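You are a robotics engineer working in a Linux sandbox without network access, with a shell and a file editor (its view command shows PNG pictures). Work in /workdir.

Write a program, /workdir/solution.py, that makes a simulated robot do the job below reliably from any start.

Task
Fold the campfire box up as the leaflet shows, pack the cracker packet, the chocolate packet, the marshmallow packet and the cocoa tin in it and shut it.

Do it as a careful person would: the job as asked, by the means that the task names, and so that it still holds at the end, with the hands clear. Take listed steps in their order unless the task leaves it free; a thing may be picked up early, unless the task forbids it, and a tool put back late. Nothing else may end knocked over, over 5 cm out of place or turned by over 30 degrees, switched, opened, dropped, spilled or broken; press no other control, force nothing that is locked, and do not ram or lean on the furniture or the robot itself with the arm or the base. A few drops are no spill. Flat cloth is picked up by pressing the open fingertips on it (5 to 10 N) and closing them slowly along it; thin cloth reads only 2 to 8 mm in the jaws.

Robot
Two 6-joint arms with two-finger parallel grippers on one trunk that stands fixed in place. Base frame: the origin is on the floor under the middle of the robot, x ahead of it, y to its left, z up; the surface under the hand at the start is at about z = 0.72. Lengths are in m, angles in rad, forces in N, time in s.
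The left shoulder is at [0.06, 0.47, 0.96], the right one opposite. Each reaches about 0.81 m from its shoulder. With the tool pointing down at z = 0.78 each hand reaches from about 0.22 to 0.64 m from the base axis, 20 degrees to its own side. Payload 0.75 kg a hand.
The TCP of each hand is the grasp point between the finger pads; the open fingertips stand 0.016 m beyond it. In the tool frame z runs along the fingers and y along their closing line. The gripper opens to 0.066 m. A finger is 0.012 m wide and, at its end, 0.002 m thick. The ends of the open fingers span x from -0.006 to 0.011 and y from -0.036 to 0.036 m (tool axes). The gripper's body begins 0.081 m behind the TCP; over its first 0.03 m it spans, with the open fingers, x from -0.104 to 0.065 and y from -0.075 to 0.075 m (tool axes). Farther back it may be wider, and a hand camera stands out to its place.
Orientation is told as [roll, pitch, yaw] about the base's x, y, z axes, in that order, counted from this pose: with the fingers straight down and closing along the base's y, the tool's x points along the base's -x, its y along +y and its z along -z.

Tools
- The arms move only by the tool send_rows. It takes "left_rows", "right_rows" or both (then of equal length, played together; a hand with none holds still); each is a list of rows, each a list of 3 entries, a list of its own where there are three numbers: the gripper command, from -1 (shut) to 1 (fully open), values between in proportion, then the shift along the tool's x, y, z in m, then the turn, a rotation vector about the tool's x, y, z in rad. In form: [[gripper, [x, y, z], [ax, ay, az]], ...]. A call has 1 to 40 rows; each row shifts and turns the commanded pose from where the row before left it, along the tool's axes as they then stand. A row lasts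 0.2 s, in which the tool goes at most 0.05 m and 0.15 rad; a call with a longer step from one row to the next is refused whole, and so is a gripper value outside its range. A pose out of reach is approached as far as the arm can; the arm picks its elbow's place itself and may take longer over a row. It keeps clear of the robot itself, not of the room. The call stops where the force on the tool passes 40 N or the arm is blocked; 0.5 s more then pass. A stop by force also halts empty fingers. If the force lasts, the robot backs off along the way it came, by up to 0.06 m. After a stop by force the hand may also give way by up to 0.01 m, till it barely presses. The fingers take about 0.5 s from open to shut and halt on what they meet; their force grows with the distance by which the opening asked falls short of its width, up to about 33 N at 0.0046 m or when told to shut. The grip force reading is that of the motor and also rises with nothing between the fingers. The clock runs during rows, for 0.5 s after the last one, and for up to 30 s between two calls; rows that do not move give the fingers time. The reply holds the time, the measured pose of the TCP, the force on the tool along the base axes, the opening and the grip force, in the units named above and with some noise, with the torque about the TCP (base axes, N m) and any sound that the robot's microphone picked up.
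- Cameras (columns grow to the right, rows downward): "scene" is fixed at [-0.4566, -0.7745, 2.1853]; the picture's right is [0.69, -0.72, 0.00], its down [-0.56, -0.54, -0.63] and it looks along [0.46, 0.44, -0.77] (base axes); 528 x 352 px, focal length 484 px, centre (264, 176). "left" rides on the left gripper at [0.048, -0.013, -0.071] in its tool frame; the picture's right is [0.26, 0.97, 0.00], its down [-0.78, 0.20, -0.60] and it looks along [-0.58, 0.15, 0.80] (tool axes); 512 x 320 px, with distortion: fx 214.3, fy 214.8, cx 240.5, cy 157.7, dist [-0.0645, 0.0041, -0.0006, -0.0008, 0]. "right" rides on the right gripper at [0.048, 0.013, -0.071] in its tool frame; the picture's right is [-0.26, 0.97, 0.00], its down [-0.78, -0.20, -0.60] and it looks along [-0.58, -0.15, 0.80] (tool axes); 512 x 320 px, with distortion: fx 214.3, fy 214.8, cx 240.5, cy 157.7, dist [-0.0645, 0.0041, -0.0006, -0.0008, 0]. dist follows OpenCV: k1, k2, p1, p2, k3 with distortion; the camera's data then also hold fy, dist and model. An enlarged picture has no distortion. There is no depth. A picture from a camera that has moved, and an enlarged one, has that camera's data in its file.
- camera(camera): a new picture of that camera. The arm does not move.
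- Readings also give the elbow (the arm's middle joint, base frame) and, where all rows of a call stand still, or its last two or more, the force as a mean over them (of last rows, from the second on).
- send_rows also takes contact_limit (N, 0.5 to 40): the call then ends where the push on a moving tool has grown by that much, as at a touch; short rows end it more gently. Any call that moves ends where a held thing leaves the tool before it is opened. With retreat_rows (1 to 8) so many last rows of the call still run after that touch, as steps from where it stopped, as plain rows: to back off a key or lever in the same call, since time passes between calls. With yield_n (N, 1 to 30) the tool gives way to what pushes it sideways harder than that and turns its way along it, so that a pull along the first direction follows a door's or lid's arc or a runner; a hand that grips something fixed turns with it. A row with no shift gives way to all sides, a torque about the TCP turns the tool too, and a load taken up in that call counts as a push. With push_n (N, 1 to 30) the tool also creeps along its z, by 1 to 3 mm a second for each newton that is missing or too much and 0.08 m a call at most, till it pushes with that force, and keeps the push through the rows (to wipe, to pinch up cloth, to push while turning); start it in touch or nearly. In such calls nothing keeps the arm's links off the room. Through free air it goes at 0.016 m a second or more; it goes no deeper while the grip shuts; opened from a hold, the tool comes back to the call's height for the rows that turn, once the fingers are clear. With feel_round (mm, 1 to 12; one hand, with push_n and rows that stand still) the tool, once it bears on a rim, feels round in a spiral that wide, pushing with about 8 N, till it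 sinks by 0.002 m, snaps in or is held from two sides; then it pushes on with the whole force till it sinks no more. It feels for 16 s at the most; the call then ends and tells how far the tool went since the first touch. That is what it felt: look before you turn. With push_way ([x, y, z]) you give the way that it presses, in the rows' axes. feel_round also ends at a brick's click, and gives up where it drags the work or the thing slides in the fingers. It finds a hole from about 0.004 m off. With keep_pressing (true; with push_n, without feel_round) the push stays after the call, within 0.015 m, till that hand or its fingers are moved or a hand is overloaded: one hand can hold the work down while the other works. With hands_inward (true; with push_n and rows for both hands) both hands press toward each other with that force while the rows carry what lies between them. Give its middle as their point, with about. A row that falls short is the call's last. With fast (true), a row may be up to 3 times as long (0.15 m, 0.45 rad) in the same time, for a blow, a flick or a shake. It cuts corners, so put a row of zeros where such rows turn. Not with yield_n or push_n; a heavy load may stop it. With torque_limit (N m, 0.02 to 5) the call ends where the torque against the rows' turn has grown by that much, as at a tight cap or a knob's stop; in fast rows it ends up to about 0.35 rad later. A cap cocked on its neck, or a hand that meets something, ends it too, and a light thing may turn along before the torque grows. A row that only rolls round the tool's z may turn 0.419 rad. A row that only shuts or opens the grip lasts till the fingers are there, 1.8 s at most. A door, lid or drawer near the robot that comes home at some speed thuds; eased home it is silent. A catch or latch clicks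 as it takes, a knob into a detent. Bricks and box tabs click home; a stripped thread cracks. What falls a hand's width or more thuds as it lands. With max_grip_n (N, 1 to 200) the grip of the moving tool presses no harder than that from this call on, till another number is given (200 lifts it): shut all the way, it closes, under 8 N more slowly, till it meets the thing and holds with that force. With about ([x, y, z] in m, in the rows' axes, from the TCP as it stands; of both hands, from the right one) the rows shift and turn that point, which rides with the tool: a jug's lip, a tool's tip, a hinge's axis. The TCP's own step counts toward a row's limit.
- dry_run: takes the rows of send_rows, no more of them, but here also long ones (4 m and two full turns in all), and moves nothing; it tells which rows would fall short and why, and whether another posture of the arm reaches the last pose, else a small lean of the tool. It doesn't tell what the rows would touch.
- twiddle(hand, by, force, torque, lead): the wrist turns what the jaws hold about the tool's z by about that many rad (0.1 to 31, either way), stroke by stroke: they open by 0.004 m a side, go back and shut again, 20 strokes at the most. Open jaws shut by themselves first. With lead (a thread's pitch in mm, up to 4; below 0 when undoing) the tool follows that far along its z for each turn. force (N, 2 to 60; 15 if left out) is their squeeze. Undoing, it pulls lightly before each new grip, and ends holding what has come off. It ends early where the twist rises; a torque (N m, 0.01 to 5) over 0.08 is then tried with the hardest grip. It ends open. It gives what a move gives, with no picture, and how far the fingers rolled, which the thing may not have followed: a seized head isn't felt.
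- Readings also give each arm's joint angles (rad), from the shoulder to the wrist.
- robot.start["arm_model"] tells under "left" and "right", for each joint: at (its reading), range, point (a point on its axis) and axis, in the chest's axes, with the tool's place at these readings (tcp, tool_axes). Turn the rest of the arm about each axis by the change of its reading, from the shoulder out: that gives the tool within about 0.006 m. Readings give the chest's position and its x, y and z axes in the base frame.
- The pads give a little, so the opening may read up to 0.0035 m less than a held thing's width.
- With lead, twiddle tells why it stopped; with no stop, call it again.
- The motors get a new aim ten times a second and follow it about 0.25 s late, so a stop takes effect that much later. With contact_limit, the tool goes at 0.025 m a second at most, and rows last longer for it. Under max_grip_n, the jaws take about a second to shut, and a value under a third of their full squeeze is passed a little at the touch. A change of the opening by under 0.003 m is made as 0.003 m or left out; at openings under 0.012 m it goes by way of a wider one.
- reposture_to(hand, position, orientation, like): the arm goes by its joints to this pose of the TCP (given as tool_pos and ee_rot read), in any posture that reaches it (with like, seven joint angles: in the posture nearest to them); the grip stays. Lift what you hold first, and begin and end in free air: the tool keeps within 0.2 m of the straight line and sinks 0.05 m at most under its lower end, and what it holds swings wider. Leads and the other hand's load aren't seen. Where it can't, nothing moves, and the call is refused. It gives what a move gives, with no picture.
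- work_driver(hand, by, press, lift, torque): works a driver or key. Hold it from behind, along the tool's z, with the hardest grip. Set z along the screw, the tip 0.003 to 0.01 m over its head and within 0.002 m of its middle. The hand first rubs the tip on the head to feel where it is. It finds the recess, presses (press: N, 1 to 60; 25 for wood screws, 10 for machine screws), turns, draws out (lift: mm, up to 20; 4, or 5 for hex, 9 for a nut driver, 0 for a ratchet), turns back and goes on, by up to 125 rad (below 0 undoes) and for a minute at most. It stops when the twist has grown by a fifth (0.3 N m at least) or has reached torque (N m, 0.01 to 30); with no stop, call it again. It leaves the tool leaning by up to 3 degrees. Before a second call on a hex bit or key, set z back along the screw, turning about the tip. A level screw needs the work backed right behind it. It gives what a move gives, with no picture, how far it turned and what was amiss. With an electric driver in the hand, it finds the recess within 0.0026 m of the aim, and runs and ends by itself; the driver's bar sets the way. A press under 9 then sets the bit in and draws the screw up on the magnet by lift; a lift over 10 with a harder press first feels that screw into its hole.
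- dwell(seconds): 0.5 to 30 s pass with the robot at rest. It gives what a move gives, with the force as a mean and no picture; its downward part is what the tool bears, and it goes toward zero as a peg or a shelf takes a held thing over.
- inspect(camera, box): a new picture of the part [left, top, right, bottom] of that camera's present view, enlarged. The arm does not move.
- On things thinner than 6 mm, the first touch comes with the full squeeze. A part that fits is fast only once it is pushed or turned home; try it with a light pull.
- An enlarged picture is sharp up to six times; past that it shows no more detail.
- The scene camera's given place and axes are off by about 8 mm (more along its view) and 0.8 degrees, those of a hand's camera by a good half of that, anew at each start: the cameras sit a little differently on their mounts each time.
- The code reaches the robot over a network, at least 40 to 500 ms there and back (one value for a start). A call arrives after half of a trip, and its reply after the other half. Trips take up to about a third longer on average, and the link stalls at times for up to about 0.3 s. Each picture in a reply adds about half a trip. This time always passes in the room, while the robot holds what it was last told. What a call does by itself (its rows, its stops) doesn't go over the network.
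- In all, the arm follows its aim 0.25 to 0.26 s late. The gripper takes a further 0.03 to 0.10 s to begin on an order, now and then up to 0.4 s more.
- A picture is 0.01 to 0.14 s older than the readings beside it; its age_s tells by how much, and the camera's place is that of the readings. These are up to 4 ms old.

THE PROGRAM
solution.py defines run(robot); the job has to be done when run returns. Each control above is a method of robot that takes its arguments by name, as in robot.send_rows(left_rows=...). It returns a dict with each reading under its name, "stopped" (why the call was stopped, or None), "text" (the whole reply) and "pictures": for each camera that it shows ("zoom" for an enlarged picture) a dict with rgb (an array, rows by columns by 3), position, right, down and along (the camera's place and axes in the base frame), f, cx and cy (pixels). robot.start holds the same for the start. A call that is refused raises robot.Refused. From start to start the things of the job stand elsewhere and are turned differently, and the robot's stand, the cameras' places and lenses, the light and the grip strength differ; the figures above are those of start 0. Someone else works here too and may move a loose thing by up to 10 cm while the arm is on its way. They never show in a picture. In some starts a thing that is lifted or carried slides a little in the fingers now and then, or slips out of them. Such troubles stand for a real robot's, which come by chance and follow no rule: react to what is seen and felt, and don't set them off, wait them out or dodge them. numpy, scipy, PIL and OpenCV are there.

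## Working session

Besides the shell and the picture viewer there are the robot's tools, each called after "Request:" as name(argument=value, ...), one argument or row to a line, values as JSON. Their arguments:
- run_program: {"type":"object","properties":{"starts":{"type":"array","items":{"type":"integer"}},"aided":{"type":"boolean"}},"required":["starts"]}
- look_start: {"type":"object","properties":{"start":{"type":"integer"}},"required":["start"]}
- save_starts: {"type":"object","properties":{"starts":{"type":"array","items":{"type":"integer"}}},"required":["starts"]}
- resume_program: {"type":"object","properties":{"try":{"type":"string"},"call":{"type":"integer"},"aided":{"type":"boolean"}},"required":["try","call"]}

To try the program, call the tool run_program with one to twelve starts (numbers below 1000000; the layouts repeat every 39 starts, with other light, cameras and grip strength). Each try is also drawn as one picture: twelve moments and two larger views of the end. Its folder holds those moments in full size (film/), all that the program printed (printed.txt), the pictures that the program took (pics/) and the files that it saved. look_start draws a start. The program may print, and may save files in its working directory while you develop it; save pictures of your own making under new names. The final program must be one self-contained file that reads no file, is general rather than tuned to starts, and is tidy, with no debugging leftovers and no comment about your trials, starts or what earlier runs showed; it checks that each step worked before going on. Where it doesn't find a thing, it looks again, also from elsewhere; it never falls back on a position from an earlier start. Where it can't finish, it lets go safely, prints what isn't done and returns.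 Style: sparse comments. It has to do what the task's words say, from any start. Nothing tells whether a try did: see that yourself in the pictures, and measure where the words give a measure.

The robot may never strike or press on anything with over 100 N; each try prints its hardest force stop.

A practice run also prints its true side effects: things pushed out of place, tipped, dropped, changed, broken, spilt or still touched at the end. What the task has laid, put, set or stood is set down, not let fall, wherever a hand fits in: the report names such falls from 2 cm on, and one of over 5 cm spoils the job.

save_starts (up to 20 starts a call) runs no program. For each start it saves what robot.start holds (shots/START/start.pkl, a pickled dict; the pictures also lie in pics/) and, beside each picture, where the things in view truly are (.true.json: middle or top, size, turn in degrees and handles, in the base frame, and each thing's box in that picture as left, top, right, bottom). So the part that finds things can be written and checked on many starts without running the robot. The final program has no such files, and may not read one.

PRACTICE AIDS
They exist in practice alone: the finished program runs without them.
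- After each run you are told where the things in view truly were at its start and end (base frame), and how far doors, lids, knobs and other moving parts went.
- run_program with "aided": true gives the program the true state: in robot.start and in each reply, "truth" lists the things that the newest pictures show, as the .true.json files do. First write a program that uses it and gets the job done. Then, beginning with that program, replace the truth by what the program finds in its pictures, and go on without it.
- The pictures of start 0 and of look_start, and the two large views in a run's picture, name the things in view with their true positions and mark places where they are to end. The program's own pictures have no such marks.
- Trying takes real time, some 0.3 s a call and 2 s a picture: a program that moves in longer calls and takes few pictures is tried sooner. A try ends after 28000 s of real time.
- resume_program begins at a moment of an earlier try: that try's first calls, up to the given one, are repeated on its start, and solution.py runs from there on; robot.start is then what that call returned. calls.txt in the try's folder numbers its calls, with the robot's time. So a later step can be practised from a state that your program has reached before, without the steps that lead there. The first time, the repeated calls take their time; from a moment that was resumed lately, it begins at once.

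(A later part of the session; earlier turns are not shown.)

```bash
cd /workdir; cp dev/solution_092.py solution.py; ls src; wc -l src/*; cat src/j_job.py
```

```text
a_geo.py
b_shapes.py
c_view.py
d_fit.py
e_world.py
f_arm.py
g_rig.py
h_lever.py
i_scout.py
j_job.py
k_pack.py
m_job.py
z_run.py
  113 src/a_geo.py
   92 src/b_shapes.py
  110 src/c_view.py
   93 src/d_fit.py
  177 src/e_world.py
  113 src/f_arm.py
  182 src/g_rig.py
  161 src/h_lever.py
  120 src/i_scout.py
  371 src/j_job.py
  189 src/k_pack.py
  146 src/m_job.py
    8 src/z_run.py
 1875 total
class Folder(Scout):
    def station(self, y):
        return np.array([0.395, y * self.lidward, 0 if self.lidward > 0 else np.pi])

    def stance(self, kind, crease, alongs, poses, arms=None, hindrance=lambda stance: 0):
        options = []
        for arm in arms or self.arms.values():
            for along in alongs:
                for lean in (0, 8, -8, 16, -16, 24, -24, 32, -32):
                    for flip in (1, -1):
                        stance = kind(self, arm, crease, along, lean, flip)
                        wrist = abs(arm.solve(*stance.pose(0, 0, 0, 0)[:2])[5])
                        cost = 0.002 * abs(lean) + 0.004 * wrist + 0.0002 * abs(along - alongs[0]) + 0.02 * (arm not in self.out)
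                        options.append((cost, arm, poses(stance), stance))
        return roomiest(options, hindrance)

    def lever(self, crease):
        width, alongs, top, _ = FOLDS[kind_of(crease)]
        card = self.obstacles(crease, *children(crease))

        def poses(lever):
            lever.plan(width, self.world.angle(crease), top)
            return lever.outline()

        return self.stance(Lever, crease, alongs, poses, None, lambda lever: crowding(lever.outline(), card))

    def fold(self, crease, enough, station):
        width, _, top, torque = FOLDS[kind_of(crease)]
        world, angles, drift, before = self.world, [self.world.angle(crease)], 0.003, -np.inf
        ease = spare = rest = shifted = 0
        self.shift(station, 2)
        for squeeze in (12, 14, 10, 16) * 5:
            lever = self.lever(crease)
            arm = lever.arm
            self.alone(arm)
            self.travel(arm, *lever.pose(lever.heel, 30 if max(angles) < 5 else 62, 0, 66)[:3], clear=0.07)
            if not self.sighted(arm, crease, angles, drift):
                continue
            angle = world.angle(crease)
            angles, drift = [angle], 0.004
            if angle > enough:
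                return
            shifted = not shifted and self.shift(station, 2)
            if shifted:
                continue
            # From above, a flat panel can pass for a half-raised one.
            stuck, before = angle < min(before + 2, 55), angle
            rest, spare = 0 if angle < 12 or stuck and rest else angle, (spare + 2 * stuck) % 6
            try:
                lever.plan(width, rest, top, ease, spare)
                lever.go(lever.pose(lever.heel, 30 if angle < 12 else 55, 0, 66), step=0.02)
                likely, drift = max(angle, lever.work(torque, squeeze)), 0.008
            except Stopped:
                self.withdraw(arm, 66)
                likely, drift, ease = max(angle, 0.6 * (lever.reached - 5)), 0.02, (ease + 2) % 6
            angles = [likely, *np.arange(0 if angle < 55 else angle - 4, likely + 15, 12)]
            world.expect(crease, likely)
            if kind_of(crease) == 'side' and likely > 70:
                for ear in children(crease):
                    world.expect(ear, *((-26, 13) if likely > 85 else (0, 4)))
        raise Failed(f'cannot fold {crease}')

    def shift(self, goal, slack=1):
        """Slides the box to the goal by one of its standing sides; True if it had to."""
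        world, shove = self.world, {-1: 0, 1: 0}
        for attempt in range(7):
            start = world['box']
            way = np.r_[goal[:2] - start[:2], wrap(goal[2] - start[2])]
            if (np.abs(way) < np.multiply((0.008, 0.015, 0.04), 1 + 0.2 * attempt if attempt else slack)).all():
                return attempt > 0
            options, standing = [], [side for side in SIDES if world.angle(side) > 45]
            arms, z = [self.front_arm] * (world.angle('back') > 20), 33 if min(map(world.angle, standing), default=0) > 60 else 26
            if not standing and abs(DRAG_X - start[0]) > 0.05:
                self.drag(np.array([DRAG_X - start[0], 0, 0]))
                continue
            for side in standing:
                for part in (1, 0.6, 0.3):
                    with suppress(Failed):
                        poses = lambda s: pinch(s, z)[:2] + [carried(pinch(s, z)[-1], start, way * part * t) for t in (0.5, 1)]
                        card = self.obstacles(side, *children(side))
                        options.append((self.stance(Stance, side, FOLDS['side'][1], poses, arms, lambda s: crowding(pinch(s, z)[1:2], card)), part))
                        break
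            if not options:
                return attempt > 0
            s, part = max(options, key=lambda option: option[1] - abs(option[0].lean) / 200)
            self.alone(s.arm)
            self.travel(s.arm, *pinch(s, z)[0][:3], clear=0.07)
            if not self.sighted(s.arm, drift=0.005):
                continue
            start, way, held = world['box'], way * part + start - world['box'], pinch(s, z)[-1]
            # A leaning side springs back on release and shoves the box inward.
            side, out = s.way[0], s.frame()[1]
            far = way + out * (shove[side] + 0.0007 * z * max(0, np.tan(rad(90 - world.angle(('side', side))))))
            with suppress(Stopped):
                s.go(*pinch(s, z), step=0.012, max_grip_n=20)
                s.go(*[carried(raised(held, 0.002), start, far * t) for t in np.linspace(0, 1, 6)], carried(held, start, far), step=0.012)
            world.guess('box', start + np.r_[(s.arm.pose()[0] - carried(held, start, far)[0])[:2], 0] + way, 0.006)
            self.unpinch(s, z)
            self.sighted(s.arm, drift=0.008)
            if np.linalg.norm(way[:2]) < 0.04:
                shove[side] = np.clip(shove[side] + 0.7 * (start + way - world['box']) @ out, -0.02, 0.025)
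        return True

    def drag(self, way):
        """Slides the flat blank under the fingertips."""
        world = self.world
        arm = self.arms[HANDS[int(world.point(0, 40)[1] < 0)]]
        self.alone(arm)
        self.hold(arm, [(0, 40)], [], way)
        self.lift_off(arm)
        world.guess('box', world['box'] + 0.8 * way, 0.004)
        self.park(arm)
        self.sighted(None, drift=0.012)

    def unpinch(self, s, *how):
        with suppress(Slipped):
            s.go(pinch(s, *how)[-1])
        s.go(*pinch(s, *how)[::-1], step=0.012, max_grip_n=200)

    def attitude(self, arm, paths, hindrance):
        """The best of the paths that paths(R) lists for tool axes R."""
        out, options = unit((paths(DOWN_AXES)[0][0][0] - arm.kin.S) * [1, 1, 0]), []
        for lean, swing in [(0, 0)] + [(lean, swing) for lean in (12, 23, 33, 40) for swing in (0, 35, -35, 70, -70)]:
            for spin in range(-135, 136, 45):
                for k, path in enumerate(paths(tilted(rz(rad(swing)) @ out, lean, rz(rad(spin)) @ -out))):
                    options.append((0.001 * lean + 0.0001 * abs(spin) + 0.01 * k, arm, path[::max(1, len(path) // 3)], path))
        return roomiest(options, hindrance)

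    def hold(self, arm, spots, work, way=FREE):
        """Pins the box to the table with shut fingertips, out of the way of the other hand's poses, and moves it so far."""
        card = self.obstacles()
        (p, R, _), _ = self.attitude(arm, lambda R: [[(self.world.point(*spot, 4) + d, R, -1) for d in (0, way)] for spot in spots],
                                     lambda path: crowding(path, card) + meeting(path[0], work))
        self.travel(arm, p + UP * 0.01, R, -1, 0.085)
        self.go({arm: [(p, R, -1, -UP * 16), (p + way,)]}, 0.005)

    def lift_off(self, arm):
        self.go({arm: [(*arm.pose(), None, FREE), (arm.pose()[0] + UP * 0.02,)]}, 0.01)

    def clamp(self, arm, side, alongs, avoid):
        """Pinches a side upright and presses it on the table."""
        card = self.obstacles(side)
        s = self.stance(Stance, side, alongs, lambda s: pinch(s, 20, 8)[:2] + pinch(s, 20)[-1:], [arm],
                        lambda s: 2 * max(0, 0.09 - clearance(pinch(s, 20)[-1], avoid)) + crowding(pinch(s, 20, 8)[1::4], card))
        self.travel(arm, *pinch(s, 20, 8)[0][:3], 0.075)
        if self.sighted(arm, side, [self.world.angle(side)], 0.005):
            s.go(*pinch(s, 20, 8), s.pose(0, 20, 0, 0, 0, push=(0, -12)), step=0.01, max_grip_n=200)
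            return s

    def tuck(self, ear):
        side, end = ear[1], -1 if ear[0] == 'front ear' else 1
        arm, other = (self.lid_arm, self.front_arm)[::end]
        at = lambda a, z=48: self.world.point(side * (91.5 - 36 * cs(a)[1] + 11 * cs(a)[0]),
                                              end * (83.3 + 36 * cs(a)[0] + 11 * cs(a)[1]), z)
        self.alone(other)
        s = self.clamp(other, ('side', side), [-end * y for y in (55, 40, 25)], np.linspace(at(165), at(165, 220), 8))
        if s is None:
            return
        held, card = (*other.pose(), -1), self.obstacles(ear, ('side', side))
        sweep = [at(a) for a in (*np.linspace(self.world.angle(ear) - 30, 170, 15), 170, 140)] + [at(130, 85)]
        path = self.attitude(arm, lambda R: [[(p + 0.016 * R[:, 2], R, -1) for p in sweep]],
                             lambda path: meeting(held, path[7::3]) + crowding(path[::3], card))
        self.travel(arm, *path[0], 0.075)
        self.go({arm: path[1:-2]}, 0.008)
        self.go({arm: path[-2:]}, 0.01)
        self.world.expect(ear, 90, 8)
        self.park(arm)
        self.unpinch(s, 20, 8)

    def roll_in(self):
        """The toe lifts the front; then the heel rolls the inner wall over the ears while the toe backs the front wall."""
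        world, arm = self.world, self.front_arm
        flat, curled = world.angle('front') < 25, world.angle('top') + world.angle('inner') > 50
        if flat:
            self.fold('top', 7 - world.angle('inner'), self.station(-0.01))

        def lift(s):
            spots = [(u, 3.5) for u in (118, 106, 97)] + [profile((84, a)) for a in (9, 20, 34, 48, 62, 76, 88)]
            return [s.pose(u, z, -44, 66, 1) for u, z in (spots if flat else [(75, 25)] + [profile((38, a)) for a in (40, 60, 75, 84)])]

        def roll(s):
            """Of two creases in a row the softer takes all the fold, unless the push is close to the first."""
            path = [s.pose(*profile(leg), -43, 20) for leg in ((78, 32), (76, 48), (73, 62), (70, 76))]
            for top, inner, tilt, r, toe in ((0, 0, -40, 12, 18), (18, 6, -35, 9, 18), (40, 12, -30, 8, 18), (58, 18, -25, 9, 18),
                                             (74, 20, -20, 11, 16), (85, 20, -15, 13, 14), (84, 24, -12, 24, 11), (84, 28, -8, 30, 7),
                                             (85, 35, -5, 30, 3)):
                u, z = profile((49.9, 91), (6.8, top), (r, inner))
                push = np.multiply(cs(181 + top + inner), 8 * (top > 0 and r < 18))
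                path.append(s.pose(u, z, tilt, max(20, (toe - u) / cs(tilt)[0]), push=push))
            return path

        low = lambda s: [s.pose(3, z, 0, 37, 1) for z in (75, 50, 13)]
        s = self.stance(Stance, 'front', [0], lambda s: (lift(s) + roll(s))[::3] + low(s), [arm])
        self.park(arm)
        self.hold(self.lid_arm, [(0, 30), (0, 45)], roll(s)[6::2] + lift(s)[-1:] + low(s))
        standing = world.angle('front') > 80
        self.travel(arm, *(low if standing else lift)(s)[0][:3], 0.06)
        self.confirm(arm)
        self.trace({arm: [s.pose(9, z, 0, 43, 1) for z in (60, 45)] if standing else lift(s)}, max_grip_n=200)
        if not curled:
            s.go(*[s.pose(*profile((84, a)), -44, 66, 1) for a in (70, 50, 35)], s.pose(150, 60, -44, 66, 1),
                 s.pose(110, 50, -43, 26), step=0.015)
        if not standing:
            self.trace({arm: roll(s)[10 * curled:]})
        self.seat_tabs(s)
        self.lift_off(self.lid_arm)
        self.park(self.lid_arm)

    def seat_tabs(self, s):
        """Pinches the double wall shut, lifting the tabs if they drag on the base, and draws them down into their slots."""
        arm, lag, steps = s.arm, 0, [(31, 32), (25, 28), (19, 24), (14, 24), (13, 0)]

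        def draw(pull):
            u, z, _ = s.finger(1)
            with suppress(Slipped):
                s.go(s.pose(u, z + np.sign(pull + 1), 0, arm.opening, 1, 0, (0, pull)))

        for left in (2, 1, 0):
            for z, opening in steps:
                with suppress(Slipped):
                    s.go(s.pose(3, z - lag, 0, arm.opening, 1, arm.asked()))
                lag = np.clip(lag + 0.7 * (s.finger(1)[1] - z), 0, 12)
                with suppress(Slipped):
                    self.grip(arm, opening)
            for pull in (0, 4, 8, 12):
                if arm.opening > 10.5:
                    draw(pull)
                    with suppress(Slipped):
                        self.grip(arm, 0)
            if arm.opening <= 10.5 or not left:
                break
            draw(0)
            with suppress(Slipped):
                self.grip(arm, 26)
            lag, steps = 0, steps[-3:]
        for pull in (0, -6, -12, -18, -22, 0):
            draw(pull)
        u, z, _ = s.finger(0)
        s.go(s.pose(u, z + 3, 0, 34, 0), s.pose(u, 85, 0, 34, 0))

    def latch(self):
        """Presses the front wall's top down, so that its tabs click into the slots."""
        world, arm = self.world, self.front_arm
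        top = lambda z: world.point(0, -81.5, z)
        R = self.attitude(arm, lambda R: [[(top(70), R, -1)]],
                          lambda path: abs(path[0][1][:, 0] @ world.way(1, 0)) + path[0][1][2, 2] + 1)[0][1]
        self.travel(arm, top(68), R, -1, 0.07)
        self.confirm(arm)
        self.trace({arm: [(top(z), R, -1) for z in (64, 60)]})
        for press in (0, 8, 16, 23):
            self.go({arm: [(top(54), R, -1, -UP * press)]}, 0.005)
        self.lift_off(arm)

    def steady(self, avoid):
        """Bears on the front wall's top with the upper finger, which keeps the hand clear of the flap's swing."""
        pose = lambda s, z, push=(0, 0): s.pose(-3.5, z, -38, 62, push=push)
        s = self.stance(Stance, 'front', [0, 25, -25], lambda s: [pose(s, 70), pose(s, 52)], [self.front_arm],
                        lambda s: crowding([pose(s, 52)], avoid))
        self.travel(s.arm, *pose(s, 68)[:3], 0.075)
        self.confirm(s.arm)
        self.trace({s.arm: [pose(s, 63), pose(s, 58)]})
        s.go(pose(s, 52), pose(s, 52, (-2, -12)))
        return s

    def raise_lid(self):
        """Lifts the lid by its flap, so that the back wall takes a set and stays off the table."""
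        flap = self.world.angle('flap')

        def grasp(s, back, r, opening):
            return s.pose(*profile((212.9, back), (r, flap), proud=0), min(back + flap - 90, 21), opening, 0)

        poses = lambda s: [grasp(s, 0, 62, 34), grasp(s, 0, 27, 34), grasp(s, 25, 27, 0), grasp(s, 72, 27, 0)]
        s = self.stance(Stance, 'back', [0, 30, -30], poses, [self.lid_arm])
        self.travel(s.arm, *poses(s)[0][:3], 0.06)
        self.confirm(s.arm)
        s.go(*poses(s)[:2], step=0.01)
        self.grip(s.arm, 0, 12)
        with suppress(Slipped):
            s.go(*[grasp(s, back, 27, 0) for back in (10, 20, 30, 40, 50, 61, 72, 60, 48, 38)], step=0.015)
        s.go(grasp(s, 33, 30, 50), grasp(s, 33, 70, 50), step=0.015, max_grip_n=200)

    def lay_lid(self, holder):
        """The shut tips crease the back wall upright; then the heel lays the lid over, till the toe backs the wall."""

        def sweep(s):
            path = [s.pose(*(profile((213, back), proud=0) - np.multiply(cs(69), 35)).clip(10), -44, 0) for back in (8, 16, 25, 35, 45, 57, 69)]
            path += [s.pose(u, z, -50, opening) for u, z, opening in ((48, 150, 35), (38, 120, 66), (31, 95, 66), (58, 55, 0), (58, 18, 0))]
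            path += [s.pose(*profile((45, back)), -50, 0, push=np.multiply(cs(back + 90), 3)) for back in (20, 34, 48, 62, 76, 88)]
            path += [s.pose(10, 75, -44, 30), s.pose(5, 104, -44, 66)]
            return path + [s.pose(*profile((50, 90.5), (min(56, 43 / cs(lid)[1]), lid)), -44, 66) for lid in (6, 15, 25, 35, 43, 50, 56, 60)]

        s = self.stance(Stance, 'back', [0], lambda s: sweep(s)[::2] + [s.pose(-45, 62, -44, 66)], [self.lid_arm])
        self.travel(s.arm, *s.pose(265, 40, -44, 0)[:3], 0.19)
        self.trace({s.arm: sweep(s)}, limit=17)
        self.trace({holder.arm: [holder.pose(u, z, -38, 62) for u, z in ((-3.5, 54), (-3.5, 59), (4, 63), (30, 70))]})
        holder.go(holder.pose(70, 85, -38, 40, 0), step=0.015)
        self.trace({s.arm: [s.pose(-45, z, -44, 66) for z in (75, 73, 73)]})
        return s

    def tuck_flap(self, s):
        """One fingertip bends the flap in and draws it down behind the front wall, while the other hand backs the box."""
        world, arm = self.world, self.front_arm
        heel = lambda lid, push=0: s.pose(-45.5, 53 + 45.5 * np.tan(rad(90 - lid)), -44, 66, push=(-push, 0))

        def tip(t, lid, flap, push=0, off=0):
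            return t.pose(*profile((50, 90), (162.9, lid), (28, flap), proud=2.5 + off), 25, 0, 0,
                          push=np.multiply(cs(180 + lid + flap), push))

        for crease, angle in (('back', 89), ('lid', 66)):
            world.expect(crease, angle, 3)
        self.confirm(arm, 0.005)
        self.trace({s.arm: [heel(66)] * 2})
        rest = world.angle('flap')
        t = self.stance(Stance, 'back', [0, 20, -20], lambda t: [tip(t, 66, rest, 0, 25), tip(t, 80, 98), tip(t, 75, 0)], [arm])
        t.go(t.pose(-245, 135, 25, 0, 0), tip(t, 66, rest, 0, 22), step=0.02)
        steps = [(66 + 3.5 * f, rest + (106 - rest) * f, 4.5 * f) for f in (0, 0.3, 0.6, 0.85, 1, 1)]
        steps += [(lid, 177 - lid, 4.5) for lid in (72, 75, 77.5, 80)] + [(80, 97, 0)]
        self.trace({arm: [tip(t, *step) for step in steps], s.arm: [heel(lid - 1, push) for lid, _, push in steps]})
        t.go(tip(t, 79, 97, 0, 12), t.pose(-178, 105, 25, 0, 0), t.pose(-148, 100, 25, 0, 0), step=0.012)
        self.trace({arm: [t.pose(-148, z, 25, 0, 0) for z in (75, 61, 56, 54.5)]})
        self.withdraw(s.arm, 0, 0.04)
        self.take(self.robot.dwell(seconds=10))
        self.lift_off(arm)


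def pinch(s, z, out=14):
    """Poses that come down astride a standing wall, even one that leans out, and shut on it upright."""
    return [s.pose(out * t, height, 0, (30 + 2 * out) * t, 0) for t, height in ((1, 75), (1, z), (0.7, z), (0.4, z), (0.1, z), (0, z))]


def raised(pose, by):
    return (pose[0] + UP * by, *pose[1:])


def profile(*legs, proud=1.5):
    """Where a run of (length, fold) panels ends on the card's outer face, as u and z from its first crease."""
    end, angle = np.array([0, 1.5]), 0
    for length, fold in legs:
        angle += fold
        end = end + np.multiply(cs(angle), length)
    return end + np.multiply(cs(angle - 90), proud)


def crowding(poses, points):
    least = min(clearance(pose, points) for pose in poses)
    return 30 * max(0, 0.009 - least) + (least < 0.001)


def meeting(pose, others):
    least = min((gap(pose, other) for other in others), default=1)
    return 5 * max(0, 0.03 - least) + 60 * max(0, 0.008 - least)


def carried(pose, place, way):
    """The pose, moved along with a thing at this place that goes this way (x, y, yaw)."""
    centre, turn = np.r_[place[:2], 0], rz(way[2])
    return (centre + turn @ (pose[0] - centre) + np.r_[way[:2], 0], turn @ pose[1], *pose[2:])


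def kind_of(crease):
    return crease[0] if isinstance(crease, tuple) else crease


def children(crease):
    return [name for name, panel in PANELS.items() if panel[1] == crease]


DRAG_X = 0.405
SIDES, FRONT, LID = (('side', -1), ('side', 1)), ('front', 'top', 'inner'), ('back', 'lid', 'flap')
FOLDS = {'top': (54.4, (0,), 26, 0), 'side': (50.2, (0, 30, -30, 55, -55), 139, 0.47),
         'wing': (42, (235, 260, 210), 150, 0), 'flap': (42, (0, 30, -30), 108, 0)}
```

```bash
cd /workdir; cat src/h_lever.py
```

```text
def tilted(toward, degrees, x):
    """Tool axes with the fingers pointing down and by so much toward a level direction."""
    c, s = cs(degrees)
    return frame(toward * s - UP * c, x)


def roomiest(options, hindrance=lambda choice: 0, worst=np.inf):
    """Of (cost, arm, poses, choice) options, the choice that leaves its arm room at the least cost and hindrance."""
    best = -worst, None
    for cost, arm, poses, choice in sorted(options, key=lambda option: option[0]):
        if 0.12 - cost <= best[0]:
            break
        room = min(arm.room(poses), 0.12)
        if room > 0 and room - cost > best[0]:
            best = max(best, (room - cost - hindrance(choice), choice), key=lambda m: m[0])
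    if best[1] is None:
        raise Failed('no pose within reach')
    return best[1]


class Stance:
    """A hand's poses in a plane across a crease: u (mm) toward the flat panel's free edge, z up from the table.

    The heel is the finger on the crease's inner side, the toe the outer one; roll (degrees) lifts the toe."""

    def __init__(self, rig, arm, crease, along, lean, flip):
        self.rig, self.arm, self.lean, self.flip = rig, arm, lean, flip
        _, _, at, self.way = PANELS[crease]
        self.at = at * [1000, 1000, 0] + np.abs(self.way[[1, 0, 2]]) * along
        self.load = 0

    def frame(self):
        out = self.rig.world.way(*self.way)
        return self.rig.world.point(*self.at), out, np.cross(out, UP)

    def pose(self, u, z, roll, opening, finger=-1, grip=None, push=(0, 0)):
        origin, out, axis = self.frame()
        turn = rv(axis * rad(roll))
        z += 1 + 5 * abs(cs(self.lean)[1]) * cs(roll)[0]
        tip = origin + (out * u + UP * z - finger * turn @ out * opening / 2) / 1000
        return (tip, turn @ tilted(axis, self.lean, axis * self.flip), jaws(opening if grip is None else grip),
                out * push[0] + UP * (push[1] - self.load))

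    def finger(self, which=-1):
        """Where the heel (-1) or the toe (1) is now, as u, z and roll."""
        origin, out, _ = self.frame()
        p, R = self.arm.pose()
        across = R[:, 1] * np.sign(R[:, 1] @ out)
        tip = (p - origin) * 1000 + which * across * self.arm.opening / 2
        roll = np.degrees(np.arctan2(across[2], across @ out))
        return tip @ out, tip[2] - 1 - 5 * abs(R[2, 0]), roll

    def go(self, *points, press=None, step=0.006, **options):
        self.rig.go({self.arm: points}, step, 0.06, **options)
        if press:
            self.load = float(np.clip(self.load + 0.4 * (press - self.arm.force[2]), 0.6 * press, 1.35 * press))


class Lever(Stance):
    """Folds a panel with one hand: the heel pins the parent panel while the toe takes the free edge up and over."""

    def plan(self, width, rest, top, ease=0, spare=0):
        self.width, self.rest, self.top, self.reached = width, rest, top, 0
        self.heel = np.clip(width * cs(rest)[0] + 1.5 * cs(rest)[1] - 62.5 + spare + 2 * (width < 45), -width - 4, -8)
        self.press = 23 - ease if rest < 5 else 21 - ease / 2 if rest > 60 else 18
        self.most = min(top, 34) if rest < 5 else min(top, 38, np.degrees(np.arcsin(min(1, 0.64 * width / -self.heel))))

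    def outline(self):
        return [self.pose(self.heel, z, roll, opening) for z, roll, opening in
                ((55, 0, 66), (3, -3, 66), (3, self.most / 2, 58), (3, self.most, 20), (3, self.most, 66))]

    def seat(self):
        """On a flat panel the toe lands on the table first, and the hand rolls till the heel takes the load over."""
        flat = self.rest < 5
        self.roll = -3.8 if flat else 0
        self.aim = self.heel
        for z in [self.width * cs(self.rest)[1] + 10] * (5 <= self.rest < 50) + [9]:
            self.go(self.pose(self.aim, z, self.roll, 66))
            self.aim += self.heel - self.finger()[0]
        self.go(self.pose(self.aim, 3, self.roll, 66))
        self.load = self.press - 7 * flat
        for _ in range(7):
            self.go(self.pose(self.aim, 3, self.roll, 66), press=self.press)
            twist = (self.arm.torque - np.cross(TIP * self.arm.pose()[1][:, 2], self.arm.force)) @ self.frame()[2]
            if flat and twist > -0.1:
                self.roll += 0.7
            elif abs(self.arm.force[2] - self.press) < 5:
                break

    def move(self, roll, opening):
        before, was = self.roll, self.arm.opening
        self.roll = roll
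        self.go(*[self.pose(self.aim, 3, before + (roll - before) * t, was + (opening - was) * t, grip=self.arm.asked())
                  for t in (0.5, 1)], press=self.press)

    def prise(self, squeeze):
        """The edge sticks on the toe's pad and is carried up by the roll, till it is steep enough to slide."""
        flat = self.rest < 5
        for _ in range(4):
            opening = self.arm.opening
            self.move(self.roll, opening - 4 * (self.arm.squeeze < 6))
            self.rig.grip(self.arm, opening - 7.5, squeeze)
            if self.arm.opening > opening - 4.5 and self.arm.squeeze > squeeze - 2:
                break
        for roll in np.unique(np.minimum((10, 19, 27, 38), self.most)):
            opening = self.arm.opening
            self.move(roll, opening - 1)
            slant = np.degrees(np.arcsin(cs(self.rest)[1] - self.heel * cs(roll)[1] / self.width))
            self.reached = roll + slant
            if slant > 33:
                return True
            self.rig.grip(self.arm, max(12, self.arm.opening - 7), squeeze if roll < 19 else min(squeeze, 11))
            if flat and self.arm.opening < opening - 7.5:
                break

    def push(self):
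        """The edge slides along the pad, and the closing toe lays the panel over."""
        start = max(self.rest, self.reached)
        for angle in np.linspace(start, self.top, max(0, int((self.top - start) / 11 + 2)))[1:]:
            h, roll = -self.finger()[0], np.clip(angle - 58, min(self.roll, 20), self.most)
            c, s = cs(angle - roll)
            edge, tip = self.width * c + 1.5 * s + h * cs(roll)[0], (h * cs(angle)[1] + 1.5 * cs(angle)[0] + 1.5) / s
            opening = np.clip(edge if c > 0.05 else min(edge, tip), max(12, self.arm.opening - 11), 66)
            self.move(roll, min(opening, self.arm.opening))
            try:
                self.rig.grip(self.arm, min(opening, self.arm.asked()), 14)
            except Slipped:
                if angle < 120:
                    raise
                break
            self.reached = angle
            if opening < 12.5 or self.arm.opening > opening + 1 and angle > 120:
                break

    def flatten(self, torque):
        """The toe alone bears down on the panel."""
        for self.roll in (30, 22, 16, 14):
            u, z, _ = self.finger(1)
            self.go(self.pose(u - 2, z - 3, self.roll, self.arm.opening, 1, self.arm.asked(), (-2, 0)),
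                    press=np.clip(1000 * torque / -u, 19, 25))

    def work(self, torque, squeeze):
        """Card springs back, so the panel is laid far over and held till its crease takes a set; gives the likely rest."""
        self.seat()
        if self.rest >= 33 or self.prise(squeeze if self.rest < 5 else 9):
            self.push()
            if self.finger(1)[0] < -0.3 * self.width:
                if torque:
                    self.flatten(torque)
                self.rig.take(self.rig.robot.dwell(seconds=20))
                self.reached = 163
        self.let_go()
        return 0.6 * (self.reached - 12)

    def let_go(self):
        """A tip that is lifted at a slant can take the card with it, so the hand rolls back first."""
        heel, opening, self.load = self.finger()[0], self.arm.opening, 9
        self.go(*[self.pose(heel, 3, self.roll, d) for d in np.linspace(opening, 66, int((66 - opening) / 5) + 2)],
                *[self.pose(heel, 3, roll, 66) for roll in np.linspace(self.roll, min(self.roll, 14), 4)[1:]], step=0.01)
        heel, self.load, self.roll = self.finger()[0], 0, min(self.roll, 14)
        self.go(self.pose(heel, 3, self.roll, 66), self.pose(heel + 4, 25, self.roll, 66), step=0.01)
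```

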